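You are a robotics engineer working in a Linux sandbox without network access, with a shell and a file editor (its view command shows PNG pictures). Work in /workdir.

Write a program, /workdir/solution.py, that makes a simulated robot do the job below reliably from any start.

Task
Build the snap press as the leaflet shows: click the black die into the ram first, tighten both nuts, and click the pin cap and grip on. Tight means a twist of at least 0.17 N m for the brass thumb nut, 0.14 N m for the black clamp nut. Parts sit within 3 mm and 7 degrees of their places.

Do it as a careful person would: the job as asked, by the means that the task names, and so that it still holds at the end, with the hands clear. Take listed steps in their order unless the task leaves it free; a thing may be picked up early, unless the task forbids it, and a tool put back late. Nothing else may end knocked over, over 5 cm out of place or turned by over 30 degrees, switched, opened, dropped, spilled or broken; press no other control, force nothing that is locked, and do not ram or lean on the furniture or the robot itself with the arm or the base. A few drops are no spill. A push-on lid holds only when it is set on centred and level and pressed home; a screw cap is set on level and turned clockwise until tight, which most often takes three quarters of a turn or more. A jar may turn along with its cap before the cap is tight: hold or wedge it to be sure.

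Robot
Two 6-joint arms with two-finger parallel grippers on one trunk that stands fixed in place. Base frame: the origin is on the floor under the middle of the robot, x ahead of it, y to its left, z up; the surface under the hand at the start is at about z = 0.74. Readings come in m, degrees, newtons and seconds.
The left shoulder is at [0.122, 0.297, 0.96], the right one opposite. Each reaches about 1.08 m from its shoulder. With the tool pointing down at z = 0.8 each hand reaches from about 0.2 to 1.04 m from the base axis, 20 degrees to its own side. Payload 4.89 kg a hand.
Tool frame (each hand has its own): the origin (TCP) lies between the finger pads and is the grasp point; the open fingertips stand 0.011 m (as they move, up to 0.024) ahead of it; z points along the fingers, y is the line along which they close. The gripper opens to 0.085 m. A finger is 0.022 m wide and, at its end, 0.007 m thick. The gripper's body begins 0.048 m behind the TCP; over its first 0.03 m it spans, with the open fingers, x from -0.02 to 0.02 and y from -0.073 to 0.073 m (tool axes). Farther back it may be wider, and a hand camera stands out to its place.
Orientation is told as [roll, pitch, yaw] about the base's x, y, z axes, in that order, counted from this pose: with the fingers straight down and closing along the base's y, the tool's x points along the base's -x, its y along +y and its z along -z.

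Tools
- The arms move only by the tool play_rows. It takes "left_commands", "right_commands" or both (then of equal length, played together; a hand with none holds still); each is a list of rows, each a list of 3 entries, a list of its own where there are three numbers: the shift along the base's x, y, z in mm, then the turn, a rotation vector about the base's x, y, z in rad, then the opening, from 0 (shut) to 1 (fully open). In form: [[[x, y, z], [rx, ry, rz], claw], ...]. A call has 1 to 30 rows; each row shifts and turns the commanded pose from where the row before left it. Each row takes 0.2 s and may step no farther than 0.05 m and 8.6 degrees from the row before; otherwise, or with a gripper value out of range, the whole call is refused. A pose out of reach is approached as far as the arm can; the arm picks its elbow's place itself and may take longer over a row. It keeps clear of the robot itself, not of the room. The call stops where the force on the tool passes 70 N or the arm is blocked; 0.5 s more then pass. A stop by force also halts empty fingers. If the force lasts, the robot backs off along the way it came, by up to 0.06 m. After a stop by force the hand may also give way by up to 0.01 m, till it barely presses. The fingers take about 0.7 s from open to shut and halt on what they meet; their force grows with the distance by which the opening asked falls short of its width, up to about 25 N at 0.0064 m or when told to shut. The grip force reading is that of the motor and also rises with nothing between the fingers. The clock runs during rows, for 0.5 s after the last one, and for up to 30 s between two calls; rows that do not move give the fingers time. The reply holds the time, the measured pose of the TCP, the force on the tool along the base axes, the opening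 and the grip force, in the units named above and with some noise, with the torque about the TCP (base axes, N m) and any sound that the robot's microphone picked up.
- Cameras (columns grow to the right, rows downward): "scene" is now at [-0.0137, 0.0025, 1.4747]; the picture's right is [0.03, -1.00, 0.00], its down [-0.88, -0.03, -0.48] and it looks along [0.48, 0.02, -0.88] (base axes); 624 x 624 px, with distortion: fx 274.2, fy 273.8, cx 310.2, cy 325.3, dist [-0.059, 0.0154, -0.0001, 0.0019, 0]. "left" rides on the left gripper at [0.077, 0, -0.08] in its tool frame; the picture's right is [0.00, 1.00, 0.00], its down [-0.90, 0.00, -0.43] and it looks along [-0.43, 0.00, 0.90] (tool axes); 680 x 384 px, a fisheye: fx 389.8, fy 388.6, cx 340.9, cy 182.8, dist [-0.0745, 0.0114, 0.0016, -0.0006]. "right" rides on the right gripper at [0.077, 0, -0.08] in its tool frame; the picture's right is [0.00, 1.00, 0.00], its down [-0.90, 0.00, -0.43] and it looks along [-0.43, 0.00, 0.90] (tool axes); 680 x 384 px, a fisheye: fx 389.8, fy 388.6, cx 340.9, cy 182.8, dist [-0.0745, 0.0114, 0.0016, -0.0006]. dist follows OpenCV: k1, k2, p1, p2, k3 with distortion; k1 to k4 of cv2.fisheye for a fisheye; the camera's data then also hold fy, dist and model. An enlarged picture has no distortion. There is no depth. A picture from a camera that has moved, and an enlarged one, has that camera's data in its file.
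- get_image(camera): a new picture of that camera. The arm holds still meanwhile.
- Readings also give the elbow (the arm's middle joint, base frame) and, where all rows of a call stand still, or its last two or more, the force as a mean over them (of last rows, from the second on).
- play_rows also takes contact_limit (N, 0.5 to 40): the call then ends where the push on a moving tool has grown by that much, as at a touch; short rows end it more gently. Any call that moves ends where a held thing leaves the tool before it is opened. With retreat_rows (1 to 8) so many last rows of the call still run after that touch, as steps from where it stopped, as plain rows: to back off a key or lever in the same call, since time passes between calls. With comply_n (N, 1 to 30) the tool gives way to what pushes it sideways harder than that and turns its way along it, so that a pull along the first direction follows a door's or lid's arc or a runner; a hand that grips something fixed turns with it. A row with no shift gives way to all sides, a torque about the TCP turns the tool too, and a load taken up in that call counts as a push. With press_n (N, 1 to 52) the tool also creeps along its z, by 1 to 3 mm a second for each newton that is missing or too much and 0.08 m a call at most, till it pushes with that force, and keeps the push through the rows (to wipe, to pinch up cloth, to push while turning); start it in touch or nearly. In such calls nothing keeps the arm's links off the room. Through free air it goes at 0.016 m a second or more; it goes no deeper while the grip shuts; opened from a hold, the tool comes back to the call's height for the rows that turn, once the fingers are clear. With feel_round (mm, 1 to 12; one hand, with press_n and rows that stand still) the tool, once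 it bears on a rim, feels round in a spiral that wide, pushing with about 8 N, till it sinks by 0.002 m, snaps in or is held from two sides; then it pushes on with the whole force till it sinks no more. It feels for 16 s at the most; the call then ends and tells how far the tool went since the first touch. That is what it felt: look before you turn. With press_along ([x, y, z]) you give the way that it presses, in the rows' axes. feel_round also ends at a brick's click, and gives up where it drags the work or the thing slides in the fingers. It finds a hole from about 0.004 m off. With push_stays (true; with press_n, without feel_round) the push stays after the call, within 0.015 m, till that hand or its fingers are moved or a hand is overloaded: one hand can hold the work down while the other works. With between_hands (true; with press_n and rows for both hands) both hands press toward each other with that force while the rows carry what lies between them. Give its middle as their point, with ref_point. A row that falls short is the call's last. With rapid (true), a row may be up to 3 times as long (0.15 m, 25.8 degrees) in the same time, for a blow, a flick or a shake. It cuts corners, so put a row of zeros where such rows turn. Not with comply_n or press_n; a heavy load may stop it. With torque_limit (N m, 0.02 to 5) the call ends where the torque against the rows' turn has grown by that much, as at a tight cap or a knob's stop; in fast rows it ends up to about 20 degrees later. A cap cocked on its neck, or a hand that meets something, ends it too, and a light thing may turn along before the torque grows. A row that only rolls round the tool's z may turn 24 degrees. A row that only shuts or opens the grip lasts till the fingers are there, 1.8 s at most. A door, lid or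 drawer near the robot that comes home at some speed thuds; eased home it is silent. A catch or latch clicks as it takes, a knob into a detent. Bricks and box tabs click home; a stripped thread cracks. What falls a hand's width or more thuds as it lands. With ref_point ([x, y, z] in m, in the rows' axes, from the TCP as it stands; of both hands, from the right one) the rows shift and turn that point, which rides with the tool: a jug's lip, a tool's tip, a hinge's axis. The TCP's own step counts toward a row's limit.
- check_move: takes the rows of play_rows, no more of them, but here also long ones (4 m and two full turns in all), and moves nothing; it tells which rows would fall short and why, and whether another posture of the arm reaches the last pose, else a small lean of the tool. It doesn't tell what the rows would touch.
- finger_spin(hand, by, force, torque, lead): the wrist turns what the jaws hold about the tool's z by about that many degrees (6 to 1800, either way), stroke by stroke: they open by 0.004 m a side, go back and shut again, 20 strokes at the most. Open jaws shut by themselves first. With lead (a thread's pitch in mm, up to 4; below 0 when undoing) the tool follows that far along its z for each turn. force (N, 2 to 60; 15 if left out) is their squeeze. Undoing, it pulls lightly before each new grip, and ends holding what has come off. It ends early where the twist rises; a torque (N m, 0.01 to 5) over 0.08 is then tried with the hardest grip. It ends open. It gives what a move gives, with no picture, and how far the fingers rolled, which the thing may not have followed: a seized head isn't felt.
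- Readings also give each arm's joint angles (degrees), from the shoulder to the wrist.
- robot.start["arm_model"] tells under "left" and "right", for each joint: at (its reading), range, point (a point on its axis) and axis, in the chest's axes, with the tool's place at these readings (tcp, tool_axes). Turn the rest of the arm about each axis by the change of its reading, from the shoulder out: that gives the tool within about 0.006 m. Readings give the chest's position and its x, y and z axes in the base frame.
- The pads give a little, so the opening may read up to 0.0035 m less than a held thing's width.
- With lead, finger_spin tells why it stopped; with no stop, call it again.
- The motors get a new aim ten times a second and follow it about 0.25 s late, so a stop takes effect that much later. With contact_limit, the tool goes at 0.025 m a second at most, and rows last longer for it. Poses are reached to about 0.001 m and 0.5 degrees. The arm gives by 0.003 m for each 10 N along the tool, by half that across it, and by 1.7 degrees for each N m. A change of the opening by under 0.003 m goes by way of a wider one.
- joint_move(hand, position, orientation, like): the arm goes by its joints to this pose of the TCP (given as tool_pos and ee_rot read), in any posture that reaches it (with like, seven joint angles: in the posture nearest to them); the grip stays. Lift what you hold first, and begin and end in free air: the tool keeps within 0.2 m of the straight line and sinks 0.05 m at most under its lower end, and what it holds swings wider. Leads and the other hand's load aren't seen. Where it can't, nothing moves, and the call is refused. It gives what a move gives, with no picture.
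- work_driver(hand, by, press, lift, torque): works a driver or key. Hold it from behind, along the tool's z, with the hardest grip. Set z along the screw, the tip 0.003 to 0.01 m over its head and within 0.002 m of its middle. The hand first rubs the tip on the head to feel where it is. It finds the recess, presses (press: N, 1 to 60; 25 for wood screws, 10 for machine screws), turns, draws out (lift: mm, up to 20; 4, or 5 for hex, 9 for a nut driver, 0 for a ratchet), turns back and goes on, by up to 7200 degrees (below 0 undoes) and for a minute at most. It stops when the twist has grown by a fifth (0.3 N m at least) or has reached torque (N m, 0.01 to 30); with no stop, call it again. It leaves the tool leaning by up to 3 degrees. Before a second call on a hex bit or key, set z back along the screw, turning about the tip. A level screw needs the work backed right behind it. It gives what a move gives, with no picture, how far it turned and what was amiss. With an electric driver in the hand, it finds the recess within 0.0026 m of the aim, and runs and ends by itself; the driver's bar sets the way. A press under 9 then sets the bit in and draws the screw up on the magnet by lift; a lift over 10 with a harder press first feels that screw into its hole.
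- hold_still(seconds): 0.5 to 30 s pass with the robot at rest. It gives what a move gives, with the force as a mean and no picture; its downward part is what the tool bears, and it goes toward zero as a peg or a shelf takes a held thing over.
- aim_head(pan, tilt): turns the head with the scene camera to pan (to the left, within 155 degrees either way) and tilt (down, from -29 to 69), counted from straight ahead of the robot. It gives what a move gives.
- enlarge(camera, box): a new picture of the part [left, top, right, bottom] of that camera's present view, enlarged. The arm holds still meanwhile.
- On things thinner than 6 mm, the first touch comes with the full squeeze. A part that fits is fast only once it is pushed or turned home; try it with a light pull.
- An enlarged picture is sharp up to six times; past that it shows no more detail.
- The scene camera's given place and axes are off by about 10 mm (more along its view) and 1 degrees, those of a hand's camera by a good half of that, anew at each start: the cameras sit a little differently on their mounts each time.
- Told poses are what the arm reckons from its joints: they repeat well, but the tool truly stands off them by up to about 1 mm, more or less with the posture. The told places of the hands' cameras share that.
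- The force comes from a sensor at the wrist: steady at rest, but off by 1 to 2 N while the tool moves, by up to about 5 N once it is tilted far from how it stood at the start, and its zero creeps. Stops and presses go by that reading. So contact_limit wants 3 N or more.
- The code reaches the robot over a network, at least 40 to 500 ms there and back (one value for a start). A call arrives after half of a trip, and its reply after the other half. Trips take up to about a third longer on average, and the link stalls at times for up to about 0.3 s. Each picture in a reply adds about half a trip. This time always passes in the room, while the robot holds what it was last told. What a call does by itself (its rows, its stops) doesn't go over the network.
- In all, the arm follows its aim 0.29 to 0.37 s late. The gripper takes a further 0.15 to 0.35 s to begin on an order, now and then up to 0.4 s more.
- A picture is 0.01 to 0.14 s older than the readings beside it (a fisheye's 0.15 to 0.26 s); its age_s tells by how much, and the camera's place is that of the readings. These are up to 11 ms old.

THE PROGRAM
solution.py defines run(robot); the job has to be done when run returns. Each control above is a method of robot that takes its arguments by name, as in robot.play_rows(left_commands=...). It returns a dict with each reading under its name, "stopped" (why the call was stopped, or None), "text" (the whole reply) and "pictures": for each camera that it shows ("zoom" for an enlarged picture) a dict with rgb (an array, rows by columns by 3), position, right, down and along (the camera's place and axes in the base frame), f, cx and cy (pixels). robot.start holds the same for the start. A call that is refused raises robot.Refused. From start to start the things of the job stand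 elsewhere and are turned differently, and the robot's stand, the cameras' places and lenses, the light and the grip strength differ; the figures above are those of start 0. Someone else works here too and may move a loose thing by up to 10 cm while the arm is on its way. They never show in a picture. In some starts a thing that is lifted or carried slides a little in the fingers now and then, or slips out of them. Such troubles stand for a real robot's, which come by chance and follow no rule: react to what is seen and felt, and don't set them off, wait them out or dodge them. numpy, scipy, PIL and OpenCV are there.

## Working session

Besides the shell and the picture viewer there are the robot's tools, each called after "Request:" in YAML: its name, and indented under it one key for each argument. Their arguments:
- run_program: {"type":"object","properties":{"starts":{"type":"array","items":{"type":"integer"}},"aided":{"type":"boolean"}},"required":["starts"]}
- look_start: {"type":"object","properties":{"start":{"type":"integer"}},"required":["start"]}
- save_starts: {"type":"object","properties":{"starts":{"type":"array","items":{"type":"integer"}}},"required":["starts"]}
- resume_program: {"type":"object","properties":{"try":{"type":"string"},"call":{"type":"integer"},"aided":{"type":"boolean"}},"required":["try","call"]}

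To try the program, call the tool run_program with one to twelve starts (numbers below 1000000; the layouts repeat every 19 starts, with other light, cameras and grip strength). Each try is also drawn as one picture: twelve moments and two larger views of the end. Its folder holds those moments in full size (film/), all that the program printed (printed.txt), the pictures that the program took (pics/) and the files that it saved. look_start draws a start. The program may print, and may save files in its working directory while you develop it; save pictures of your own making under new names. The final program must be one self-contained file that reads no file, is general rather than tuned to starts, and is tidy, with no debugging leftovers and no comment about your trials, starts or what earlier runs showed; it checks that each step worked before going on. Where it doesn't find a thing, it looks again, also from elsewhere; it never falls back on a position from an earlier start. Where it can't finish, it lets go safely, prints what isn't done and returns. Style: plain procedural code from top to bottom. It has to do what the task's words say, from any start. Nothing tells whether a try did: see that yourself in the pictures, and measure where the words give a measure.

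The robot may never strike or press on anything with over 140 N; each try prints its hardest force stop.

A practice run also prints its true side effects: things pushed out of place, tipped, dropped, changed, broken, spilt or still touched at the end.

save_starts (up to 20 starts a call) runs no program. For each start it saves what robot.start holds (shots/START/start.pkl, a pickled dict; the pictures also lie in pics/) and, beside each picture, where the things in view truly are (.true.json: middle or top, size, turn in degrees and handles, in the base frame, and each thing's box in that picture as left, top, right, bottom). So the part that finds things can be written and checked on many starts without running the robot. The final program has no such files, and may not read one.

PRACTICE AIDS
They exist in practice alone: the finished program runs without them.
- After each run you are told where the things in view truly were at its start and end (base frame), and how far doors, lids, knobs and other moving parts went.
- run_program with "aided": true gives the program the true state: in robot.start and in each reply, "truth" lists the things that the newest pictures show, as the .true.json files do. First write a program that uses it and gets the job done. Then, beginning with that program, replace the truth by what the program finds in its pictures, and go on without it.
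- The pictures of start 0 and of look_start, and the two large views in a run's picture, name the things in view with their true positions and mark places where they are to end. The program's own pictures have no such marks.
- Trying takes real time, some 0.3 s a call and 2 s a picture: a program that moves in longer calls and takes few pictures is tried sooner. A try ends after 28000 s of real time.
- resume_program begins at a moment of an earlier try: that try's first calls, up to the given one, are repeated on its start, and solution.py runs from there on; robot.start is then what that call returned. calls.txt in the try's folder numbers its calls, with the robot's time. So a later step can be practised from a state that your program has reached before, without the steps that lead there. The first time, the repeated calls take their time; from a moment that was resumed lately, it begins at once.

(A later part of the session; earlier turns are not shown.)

Request:
run_program:
  starts: [12,7]

```text
start 12: the program ran to its end; ended at 99 s after 61 calls; force stops 0; side effects: sp lower die is still touched; picture: runs/010_start12/film.png
truly, at the start (base frame, m): brass die middle [0.528, 0.069, 0.761], turned -43.0 degrees; edge guide middle [0.336, -0.008, 0.76], turned 119.0 degrees; press head middle [0.555, 0.212, 0.796], turned 124.0 degrees; return spring middle [0.509, 0.376, 0.763], turned 155.0 degrees; ram middle [0.616, 0.373, 0.785], turned 135.0 degrees; press lever middle [0.607, -0.232, 0.771], turned 0.0 degrees; pivot pin middle [0.507, -0.253, 0.767], turned -103.0 degrees; brass thumb nut middle [0.634, -0.359, 0.757], turned -168.0 degrees; black clamp nut middle [0.45, -0.289, 0.757], turned -152.0 degrees; black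 die middle [0.587, 0.309, 0.761], turned 136.0 degrees; lever grip middle [0.488, -0.414, 0.779], turned 157.0 degrees; pin cap middle [0.429, -0.428, 0.757], turned -21.0 degrees; press frame middle [0.537, -0.05, 0.809], turned -90.0 degrees; snap press leaflet middle [0.782, -0.08, 0.873], turned -91.0 degrees; snap press kit board middle [0.507, -0.05, 0.755], turned -90.0 degrees
truly, at the end (base frame, m): brass die middle [0.489, -0.053, 0.804], turned -46.0 degrees; edge guide middle [0.336, -0.008, 0.76], turned 119.0 degrees; press head middle [0.555, 0.212, 0.796], turned 124.0 degrees; return spring middle [0.509, 0.376, 0.763], turned 155.0 degrees; ram middle [0.616, 0.373, 0.785], turned 135.0 degrees; press lever middle [0.607, -0.232, 0.771], turned 0.0 degrees; pivot pin middle [0.507, -0.253, 0.767], turned -103.0 degrees; brass thumb nut middle [0.634, -0.359, 0.757], turned -168.0 degrees; black clamp nut middle [0.45, -0.289, 0.757], turned -152.0 degrees; black die middle [0.587, 0.309, 0.761], turned 136.0 degrees; lever grip middle [0.488, -0.414, 0.779], turned 157.0 degrees; pin cap middle [0.429, -0.428, 0.757], turned -21.0 degrees; press frame middle [0.537, -0.05, 0.809], turned -90.0 degrees; snap press kit board middle [0.507, -0.05, 0.755], turned -90.0 degrees; snap press leaflet middle [0.782, -0.08, 0.873], turned -91.0 degrees
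== surveyed call 47 t 73
press [537.76 -50.05 749.7 ] {'lever': array([  70., -110.,   22.]), 'pin': array([ -30., -176.,   18.]), 'black die': array([ 50., 359.,   0.]), 'clamp nut': array([ -87., -239.,    0.]), 'head': array([ 61., 290.,   0.]), 'thumb nut': array([  97., -309.,    0.]), 'cap': array([-108., -378.,    0.]), 'brass die': array([ -9., 119.,   0.]), 'grip': array([ -49., -364.,    0.]), 'spring': array([-26., 427.,   0.]), 'edge guide': array([-204.,   39.,   -0.]), 'ram': array([ 79., 423.,   0.])}
left [-3.94  0.39 12.45] [ 0.13 -0.25  0.21]
right [ 1.1  -2.31  0.25] [ 0.26 -0.18 -0.17]
== die over anvil call 60 t 99
frame [ 0.08  0.52  0.19  0.   -0.    0.  ]

start 7: the program crashed; ended at 96 s after 63 calls; force stops 0; side effects: none; picture: runs/010_start7/film.png
truly, at the start (base frame, m): brass die middle [0.689, 0.125, 0.752], turned -86.0 degrees; edge guide middle [0.519, 0.336, 0.763], turned 93.0 degrees; press head middle [0.592, 0.51, 0.792], turned 120.0 degrees; return spring middle [0.396, 0.117, 0.763], turned -147.0 degrees; ram middle [0.481, 0.231, 0.785], turned -86.0 degrees; press lever middle [0.607, -0.132, 0.771], turned 0.0 degrees; pivot pin middle [0.507, -0.153, 0.767], turned -103.0 degrees; brass thumb nut middle [0.531, -0.23, 0.757], turned -54.0 degrees; black clamp nut middle [0.468, -0.331, 0.757], turned 50.0 degrees; black die middle [0.593, 0.147, 0.761], turned -55.0 degrees; lever grip middle [0.466, -0.068, 0.779], turned -139.0 degrees; pin cap middle [0.553, -0.273, 0.757], turned 179.0 degrees; press frame middle [0.537, 0.05, 0.809], turned -90.0 degrees; snap press kit board middle [0.507, 0.05, 0.755], turned -90.0 degrees; snap press leaflet middle [0.802, 0.088, 0.873], turned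 -83.0 degrees
truly, at the end (base frame, m): brass die middle [0.689, 0.125, 0.752], turned -86.0 degrees; edge guide middle [0.519, 0.336, 0.763], turned 93.0 degrees; press head middle [0.592, 0.51, 0.792], turned 120.0 degrees; return spring middle [0.396, 0.117, 0.763], turned -147.0 degrees; ram middle [0.481, 0.231, 0.785], turned -86.0 degrees; press lever middle [0.607, -0.132, 0.771], turned 0.0 degrees; pivot pin middle [0.507, -0.153, 0.767], turned -103.0 degrees; brass thumb nut middle [0.531, -0.23, 0.757], turned -54.0 degrees; black clamp nut middle [0.468, -0.331, 0.757], turned 50.0 degrees; black die middle [0.593, 0.147, 0.761], turned -55.0 degrees; lever grip middle [0.466, -0.068, 0.779], turned -139.0 degrees; pin cap middle [0.553, -0.273, 0.757], turned 179.0 degrees
== surveyed call 63 t 96
press [536.86  50.11 749.  ] {'lever': array([  70., -110.,   22.]), 'pin': array([ -30., -176.,   18.]), 'black die': array([56., 97.,  0.]), 'clamp nut': array([ -69., -381.,    0.]), 'thumb nut': array([  -6., -280.,    0.]), 'cap': array([  16., -323.,    0.]), 'brass die': array([152.,  75.,  15.]), 'grip': array([ -71., -118.,    0.]), 'edge guide': array([-20., 286.,   0.]), 'spring': array([-141.,   67.,   -1.]), 'ram': array([-56., 181.,   0.]), 'head': array([ 98., 478.,  -4.])}
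left [ 0.4  -1.69 -7.31] [0.03 0.19 0.2 ]
right [ 0.59 -2.08 -3.95] [ 0.33  0.68 -0.43]
Traceback (most recent call last):
  File "solution.py", line 1547, in run
    hand,W=bring('brass die',lambda:[station('brass die',seat,obstacles('brass die'),way=-25*Z)])
           ~~~~~^^^^^^^^^^^^^^^^^^^^^^^^^^^^^^^^^^^^^^^^^^^^^^^^^^^^^^^^^^^^^^^^^^^^^^^^^^^^^^^^^
  File "solution.py", line 1465, in bring
    hand, g, W, then, last = plan(name, goals(), hands)
                             ~~~~^^^^^^^^^^^^^^^^^^^^^^
  File "solution.py", line 1527, in plan
    t=time.time(); r=_plan(name,*a); note('plan',name,S['last plan'],'%.1fs'%(time.time()-t)); return r
                     ~~~~~^^^^^^^^^
  File "solution.py", line 1305, in plan
    raise RuntimeError(f"no hand can take the {name} to its place")
RuntimeError: no hand can take the brass die to its place
```

```bash
cd /workdir && ls && wc -l src/*.py dev/*.py && cat build.sh && cat src/00_head.py src/10_math.py src/20_mesh.py src/25_parts.py
```

```text
D
G
__pycache__
build.sh
dev
mont.py
pics
runs
shots
solution.py
src
start0
tab.py
    23 src/00_head.py
    68 src/10_math.py
    74 src/20_mesh.py
   112 src/25_parts.py
   234 src/30_vision.py
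   306 src/40_arm.py
   100 src/50_survey.py
   225 src/55_find.py
   163 src/60_plan.py
   165 src/70_handle.py
     2 dev/all.py
    37 dev/devkit.py
    46 dev/dims.py
    24 dev/gather.py
    43 dev/lib0.py
     9 dev/m1.py
    24 dev/meas.py
     8 dev/show.py
    10 dev/t1.py
     6 dev/t10.py
     8 dev/t11.py
    59 dev/t2.py
    31 dev/t3.py
    36 dev/t4.py
    10 dev/t5.py
     9 dev/t6.py
    18 dev/t7.py
    37 dev/t8.py
    17 dev/t9.py
    34 dev/trace.py
     9 dev/u1.py
    14 dev/u10.py
    13 dev/u11.py
     5 dev/u12.py
     8 dev/u2.py
    14 dev/u3.py
     6 dev/u4.py
    22 dev/u5.py
    21 dev/u6.py
     7 dev/u7.py
    16 dev/u8.py
    17 dev/u9.py
    37 dev/v0.py
  2127 total
#!/bin/bash
# build.sh [dev file]: with a dev file, adds the helpers and that file; without, builds the final program
cd /workdir
if [ -n "$1" ]; then cat src/*.py dev/devkit.py "$@" > solution.py; else cat src/*.py > solution.py; fi
python3 -m py_compile solution.py && wc -l solution.py
"""Builds the snap press from its leaflet with two arms.

Every part is found by fitting the edges of its model to camera pictures, gripped where the hand has room, measured
again in the fingers, put in place by feel, and looked at before the next step begins. Lengths are in mm.
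"""
import cv2
import numpy as np
from scipy.optimize import least_squares, linear_sum_assignment
from scipy.spatial import ConvexHull, cKDTree
from scipy.spatial.transform import Rotation

X, Y, Z = np.eye(3)
DOWN = np.diag([-1.0, 1.0, -1.0])
HANDS = ("left", "right")
SIDE = {"left": 1, "right": -1}
OTHER = {"left": "right", "right": "left"}
TABLE = 740.0
HOVER = 70.0
EDGE = 0.45
MAT = np.array([87.0, 107.0, 86.0])
S = {}


# ---------------------------------------------------------------- poses (4 x 4, in mm)

def unit(v):
    v = np.asarray(v, float)
    return v / (np.linalg.norm(v, axis=-1, keepdims=True) + 1e-12)


def turn(axis, degrees):
    return Rotation.from_rotvec(unit(axis) * np.radians(degrees)).as_matrix()


def pose(place=(0, 0, 0), axes=None):
    T = np.eye(4)
    T[:3, 3] = place
    if axes is not None:
        T[:3, :3] = axes
    return T


def inv(T):
    return pose(-T[:3, :3].T @ T[:3, 3], T[:3, :3].T)


def apply(T, points):
    return np.asarray(points, float) @ T[:3, :3].T + T[:3, 3]


def shifted(T, by):
    return pose(T[:3, 3] + by, T[:3, :3])


def turned(T, R, about):
    return pose(about + R @ (T[:3, 3] - about), R @ T[:3, :3])


def nudged(T, step):
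    """T shifted by step[:3] and turned about its own origin by the rotation vector step[3:]."""
    return pose(T[:3, 3] + step[:3], Rotation.from_rotvec(step[3:6]).as_matrix() @ T[:3, :3])


def rotvec(R):
    return Rotation.from_matrix(R).as_rotvec()


def angle(a, b):
    return np.degrees(np.arccos(np.clip(unit(a) @ unit(b), -1, 1)))


def swing(a, b):
    """The least rotation that takes direction a to direction b."""
    axis = np.cross(unit(a), unit(b))
    if np.linalg.norm(axis) < 1e-6:
        axis = np.cross(a, X if abs(unit(a)[0]) < 0.9 else Y)
    return turn(axis, angle(a, b))


def level(degrees):
    return np.array([np.cos(np.radians(degrees)), np.sin(np.radians(degrees)), 0.0])


def heading(v):
    return np.degrees(np.arctan2(v[1], v[0]))


def wrap(degrees):
    return (degrees + 180) % 360 - 180


# ---------------------------------------------------------------- shapes

def loft(loops, T=np.eye(4), closed=True):
    """A surface through a row of loops: its triangles, and points along its edges with the normals on both sides."""
    loops = apply(T, np.array(loops, float))
    onward = np.roll(loops, -1, 1)
    a, b, c, d = loops[:-1], onward[:-1], onward[1:], loops[1:]
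    normal = unit(np.cross(c - a, d - b))
    rings = (loops[1:-1], onward[1:-1], normal[:-1], normal[1:])
    seams = (a, d, np.roll(normal, 1, 1), normal)
    start, end, n1, n2 = [np.vstack([r.reshape(-1, 3), s.reshape(-1, 3)]) for r, s in zip(rings, seams)]
    length = np.linalg.norm(end - start, axis=1)
    bend = (n1 * n2).sum(1)
    count = np.where((length > 0.05) & (bend < 0.9999), (length / 1.6 + 0.83).astype(int).clip(1), 0)
    edge = np.repeat(np.arange(len(count)), count)
    share = np.concatenate([(np.arange(n) + 0.5) / n for n in count if n])[:, None]
    tri = np.vstack([np.stack(t, 2).reshape(-1, 3, 3) for t in ((a, b, c), (a, c, d))])
    area = np.linalg.norm(np.cross(tri[:, 1] - tri[:, 0], tri[:, 2] - tri[:, 0]), axis=1)
    return dict(tri=tri[(area > 1e-6) & closed], point=start[edge] * (1 - share) + end[edge] * share,
                tangent=unit(end - start)[edge], n1=n1[edge], n2=n2[edge], sharp=(bend < 0.9)[edge])


def ring(radius, z, n=28):
    a = np.arange(n) * 2 * np.pi / n
    return np.stack([radius * np.cos(a), radius * np.sin(a), np.full(n, z)], 1)


def square(half_x, half_y, z):
    return [[half_x, -half_y, z], [half_x, half_y, z], [-half_x, half_y, z], [-half_x, -half_y, z]]


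def lathe(profile, T=np.eye(4), n=28):
    return loft([ring(r, z, n) for r, z in profile], T)


def prism(outline, z0, z1, T=np.eye(4)):
    outline = np.array(outline, float)
    middle = np.tile(outline.mean(0), (len(outline), 1))
    return loft([np.c_[o, np.full(len(o), z)] for o, z in ((middle, z0), (outline, z0), (outline, z1), (middle, z1))], T)


def box(x0, x1, y0, y1, z0, z1):
    return prism([[x1, y0], [x1, y1], [x0, y1], [x0, y0]], z0, z1)


def soft_box(x0, x1, y0, y1, z0, z1, r):
    """A box whose upright and upper edges are rounded."""
    steps = np.radians([0, 22.5, 45, 67.5, 90])
    centres = np.repeat([[x1 - r, y1 - r], [x0 + r, y1 - r], [x0 + r, y0 + r], [x1 - r, y0 + r]], 5, 0)
    around = (steps + np.radians([[0], [90], [180], [270]])).ravel()
    out = np.stack([np.cos(around), np.sin(around)], 1)
    levels = [(r, z0)] + [(r * np.cos(a) + 0.01, z1 - r + r * np.sin(a)) for a in steps]
    bottom, top = (np.tile([(x0 + x1) / 2, (y0 + y1) / 2, z], (20, 1)) for z in (z0, z1))
    return loft([bottom] + [np.c_[centres + out * size, np.full(20, z)] for size, z in levels] + [top])


def mouth(radius, place, facing):
    """The rim of a hole in a flat face: an edge to look for, with no body."""
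    T = pose(np.array(place) + 0.02 * np.array(facing), swing(Z, facing))
    rim = loft([ring(radius + 0.01, 0), ring(radius, 0), ring(radius, -0.01)], T, closed=False)
    rim["n2"] = rim["n1"]
    return rim


def join(*pieces):
    return {key: np.concatenate([p[key] for p in pieces]) for key in ("tri", "point", "tangent", "n1", "n2", "sharp")}


def placed(shape, T):
    R = T[:3, :3]
    return dict(tri=apply(T, shape["tri"]), point=apply(T, shape["point"]), tangent=shape["tangent"] @ R.T,
                n1=shape["n1"] @ R.T, n2=shape["n2"] @ R.T, sharp=shape["sharp"])


def surface(shape, spacing):
    """Points all over a shape, about so far apart."""
    points = [shape["point"]]
    for a, b, c in shape["tri"]:
        n = int(max(np.linalg.norm(b - a), np.linalg.norm(c - a), np.linalg.norm(c - b)) / spacing) + 1
        u, v = np.tril_indices(n + 1)
        points.append(a + np.outer(u - v, b - a) / n + np.outer(v, c - a) / n)
    points = np.vstack(points)
    return points[np.unique(np.floor(points / spacing), axis=0, return_index=True)[1]]


def patch(x0, x1, z0, z1):
    """Points of a part's middle plane, y = 0, over which the two pads can bear."""
    x, z = np.meshgrid(np.linspace(x0, x1, int((x1 - x0) / 2) + 1), np.linspace(z0, z1, int(z1 - z0) + 1))
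    return np.stack([x.ravel(), 0 * x.ravel(), z.ravel()], 1)


def rests(hull, centre, spins):
    """The directions, in a part's own axes, that can point down while it lies still on a flat table."""
    if spins:
        radius = np.hypot(hull[:, 0], hull[:, 1])
        hull, centre = np.c_[np.r_[radius, -radius], np.tile(hull[:, 2], 2)].round(1), centre[::2]
    faces, found = ConvexHull(hull).equations, []
    normal, gap = faces[:, :-1], -faces[:, :-1] @ centre - faces[:, -1]
    for i in np.argsort(gap):
        down = np.array([abs(normal[i, 0]), 0, normal[i, 1]]) if spins else normal[i]
        if gap[i] <= gap[normal @ normal[i] > np.cos(np.radians(8))].min() and all(angle(down, d) > 12 for d in found):
            leaning = unit(normal[i] + 0.07 * unit(np.random.default_rng(0).normal(size=(60, len(centre)))))
            if ((hull - centre) @ leaning.T).max(0).min() > gap[i]:
                found.append(down)
    return found


def part(shape, colour, grams, centre, holds, spins=False):
    """holds: (width, patch, the patch's axes) for each place where the part can be gripped; spins: it is round about its z."""
    cloud, centre, hull = surface(shape, 3.0), np.array(centre, float), shape["tri"].reshape(-1, 3)
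    hull = hull[ConvexHull(hull).vertices]
    return dict(shape=shape, colour=colour, grams=grams, centre=centre, holds=holds, spins=spins, cloud=cloud, rests=rests(hull, centre, spins),
                skin=np.vstack([hull, cloud[::3]]),
                low=cloud.min(0), high=cloud.max(0), size=np.linalg.norm(cloud - centre, axis=1).max())


def turned_part(profile, colour, grams, centre, holds, *marks):
    holds = [(width, patch(0, 0, z0, z1), np.eye(3)) for width, z0, z1 in holds]
    return part(join(lathe(profile), *marks), colour, grams, [0, 0, centre], holds, spins=True)


def ruling(xs, ys):
    """The white lines on the board, without their crossings."""
    steps = np.array([-15, -5, 5, 15])
    rows = [[x, y + d, 0] for x in xs for y in np.arange(-375, 376, 50) for d in steps]
    columns = [[x + d, y, 0] for y in ys for x in np.arange(-130, 71, 50) for d in steps]
    n = len(rows) + len(columns)
    return dict(tri=np.zeros((0, 3, 3)), point=np.array(rows + columns, float), tangent=np.array([Y] * len(rows) + [X] * len(columns)),
                n1=np.tile(Z, (n, 1)), n2=np.tile(Z, (n, 1)), sharp=np.ones(n, bool), line=True)


def cradle(x, y, gap, bed, top):
    return join(box(x - gap - 4.2, x + gap + 4.2, y - 5, y + 5, 0, bed), box(x + gap, x + gap + 4.2, y - 5, y + 5, bed, top),
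                box(x - gap - 4.2, x - gap, y - 5, y + 5, bed, top))


# The press's own axes: from the middle of the frame's foot, x towards the column, y to the left, z up.
UPRIGHT = pose(axes=turn(X, 90))
CHEEK = [[38 + 13 * np.cos(a), 81 + 13 * np.sin(a)] for a in np.linspace(0, np.pi, 13)] + [[25, 35], [51, 35]]
RAM = [(0, 0), (12.1, 0), (13, 0.9), (13, 10), (8, 10), (8, 70.6), (7, 72)]
FRAME = join(soft_box(-85, 85, -60, 60, 0, 15, 3), soft_box(30, 70, -20, 20, 15, 75, 3),
             lathe([(17, 15), (18, 15), (16, 30), (6.4, 30), (5.4, 29), (5.4, 16), (0, 16)], pose([-50, 0, 0])),
             lathe([(2.95, 14), (2.95, 26), (2, 28), (0, 28)], pose([-7, 42, 0]), 16),
             lathe([(2.95, 14), (2.95, 30), (2, 32), (0, 32)], pose([-7, -42, 0]), 16),
             loft([square(*s) for s in ((11, 11, 74), (11, 11, 75), (11, 11, 105), (9, 9, 109), (0, 0, 109))], pose([50, 0, 0])),
             lathe([(4, 108), (4, 120), (3, 121), (0, 121)], pose([50, 0, 0]), 16))
BOARD = box(-170, 110, -430, 430, -9, 0)
FITTINGS = join(box(-125, -95, 134, 230, 0, 14), mouth(4.6, [-110, 214.6, 14], Z), mouth(5.8, [-110, 149.4, 14], Z),
                cradle(-30, -185, 4.6, 14, 19), cradle(-30, -222, 10.6, 8, 19),
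                cradle(70, -135, 6.7, 14, 21), cradle(70, -215, 6.7, 14, 21))
GRID = ruling([-155.1, -105.1, -55.1, -5.1, 45.0, 95.5], [-401.3, -350.6, -300.1, -250.1, -200.9, -150.5, -100.2, -49.9, -0.7,
                                                        49.5, 99.7, 150.1, 198.9, 249.4, 299.8, 350.4, 399.7])
PARTS = {
    "black die": turned_part([(0, 0), (2.8, 0), (3.7, 1), (3.7, 9), (7.5, 9), (7.5, 23.5), (6, 25), (0, 25)],
                             "black", 25, 15.5, [(15, 9, 23.5)]),
    "ram": turned_part(RAM + [(5, 72), (4, 71), (4, 62), (0, 62)], "steel", 135, 29, [(26, 1, 10), (16, 10, 70)]),
    "ram with die": turned_part(RAM + [(7.5, 72), (7.5, 86.5), (6, 88), (0, 88)], "steel", 160, 37, [(26, 1, 10), (16, 10, 70)]),
    "brass die": turned_part([(0, 0), (4.1, 0), (5.1, 1), (5.1, 12), (11, 12), (11, 23), (10, 24), (0, 24)],
                             "brass", 45, 15.9, [(22, 12, 23)], mouth(7.5, [0, 0, 24], Z), mouth(5.5, [0, 0, 24], Z)),
    "edge guide": part(join(box(-19, 19, -55, 55, 0, 4.7), box(-23.6, -19, -22, 22, 0, 28),
                            *[mouth(3.6, [0, y, z], up) for y in (-42, 42) for z, up in ((4.7, Z), (0, -Z))]),
                       "steel", 190, [-4.8, 0, 5], [(44, patch(-23.3, -19.3, 6, 28), np.eye(3))]),
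    "thumb nut": turned_part([(3.35, 0), (7.5, 0), (7.5, 6), (11.85, 6), (11.85, 16), (10.85, 17), (3.35, 17), (3.35, 0)],
                             "brass", 45, 10.1, [(24, 6, 16)]),
    "head": part(join(lathe([(8.4, 0), (17, 0), (17, 35), (9.4, 35), (8.4, 34), (8.4, 0)]), soft_box(9, 83, -13.6, 13.6, 0, 35, 2),
                      loft([square(*s) for s in ((11.5, 11.5, 0), (20, 20, 0), (20, 20, 35), (11.5, 11.5, 35), (11.5, 11.5, 0))],
                           pose([100, 0, 0])),
                      prism(CHEEK, 6.6, 13.6, UPRIGHT), prism(CHEEK, -13.6, -6.6, UPRIGHT),
                      *[mouth(5.3, [38, side * y, 81], side * way) for side in (-1, 1) for y, way in ((13.6, Y), (6.6, -Y))]),
                 "blue", 450, [51, 0, 23], [(27.2, patch(26, 50, 50, 90), np.eye(3))]),
    "clamp nut": turned_part([(4.4, 0), (12, 0), (12, 5), (15.8, 5), (15.8, 16), (14.8, 17), (4.4, 17), (4.4, 0)],
                             "black", 20, 9.5, [(32, 5, 16)]),
    "spring": turned_part([(9.5, 0.6), (11.7, 0.6), (11.7, 26.8), (9.5, 26.8), (9.5, 0.6)], "steel", 15, 13.7, [(23.4, 1, 26)]),
    "lever": part(join(prism([[-11, -3.8], [-6.8, -8], [124, -8], [124, 8], [-6.8, 8], [-11, 3.8]], -6, 6, UPRIGHT),
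                       lathe([(5, 123), (5, 153), (4, 155), (0, 155)], pose(axes=swing(Z, X)), 20),
                       mouth(5.2, [0, 6, 0], Y), mouth(5.2, [0, -6, 0], -Y)),
                  "steel", 220, [65, 0, 0], [(12, patch(30, 122, -8, 8), np.eye(3))]),
    "pin": turned_part([(0, 0), (2.3, 0), (4, 3), (4, 38), (10, 38), (10, 53), (9, 54), (0, 54)],
                       "steel", 55, 38.6, [(20, 38, 53), (8, 3, 38)]),
    "cap": turned_part([(0, 11), (4.2, 11), (4.2, 1), (5.2, 0), (10, 0), (10, 15), (8, 17), (0, 17)], "brass", 6, 8.8, [(20, 0, 15)]),
    "grip": turned_part([(0, 30), (5.2, 30), (5.2, 1), (6.2, 0), (12, 0), (12, 58), (10, 60), (0, 60)], "red", 30, 31, [(24, 0, 58)]),
}
CRADLED = {"lever": pose([70, -110, 22], turn(Z, -90)), "pin": pose([-30, -176, 18], swing(Z, -Y))}
LEAFLET = prism([[0, 0], [193, 0], [97, 265]], -210, 210, UPRIGHT)
```

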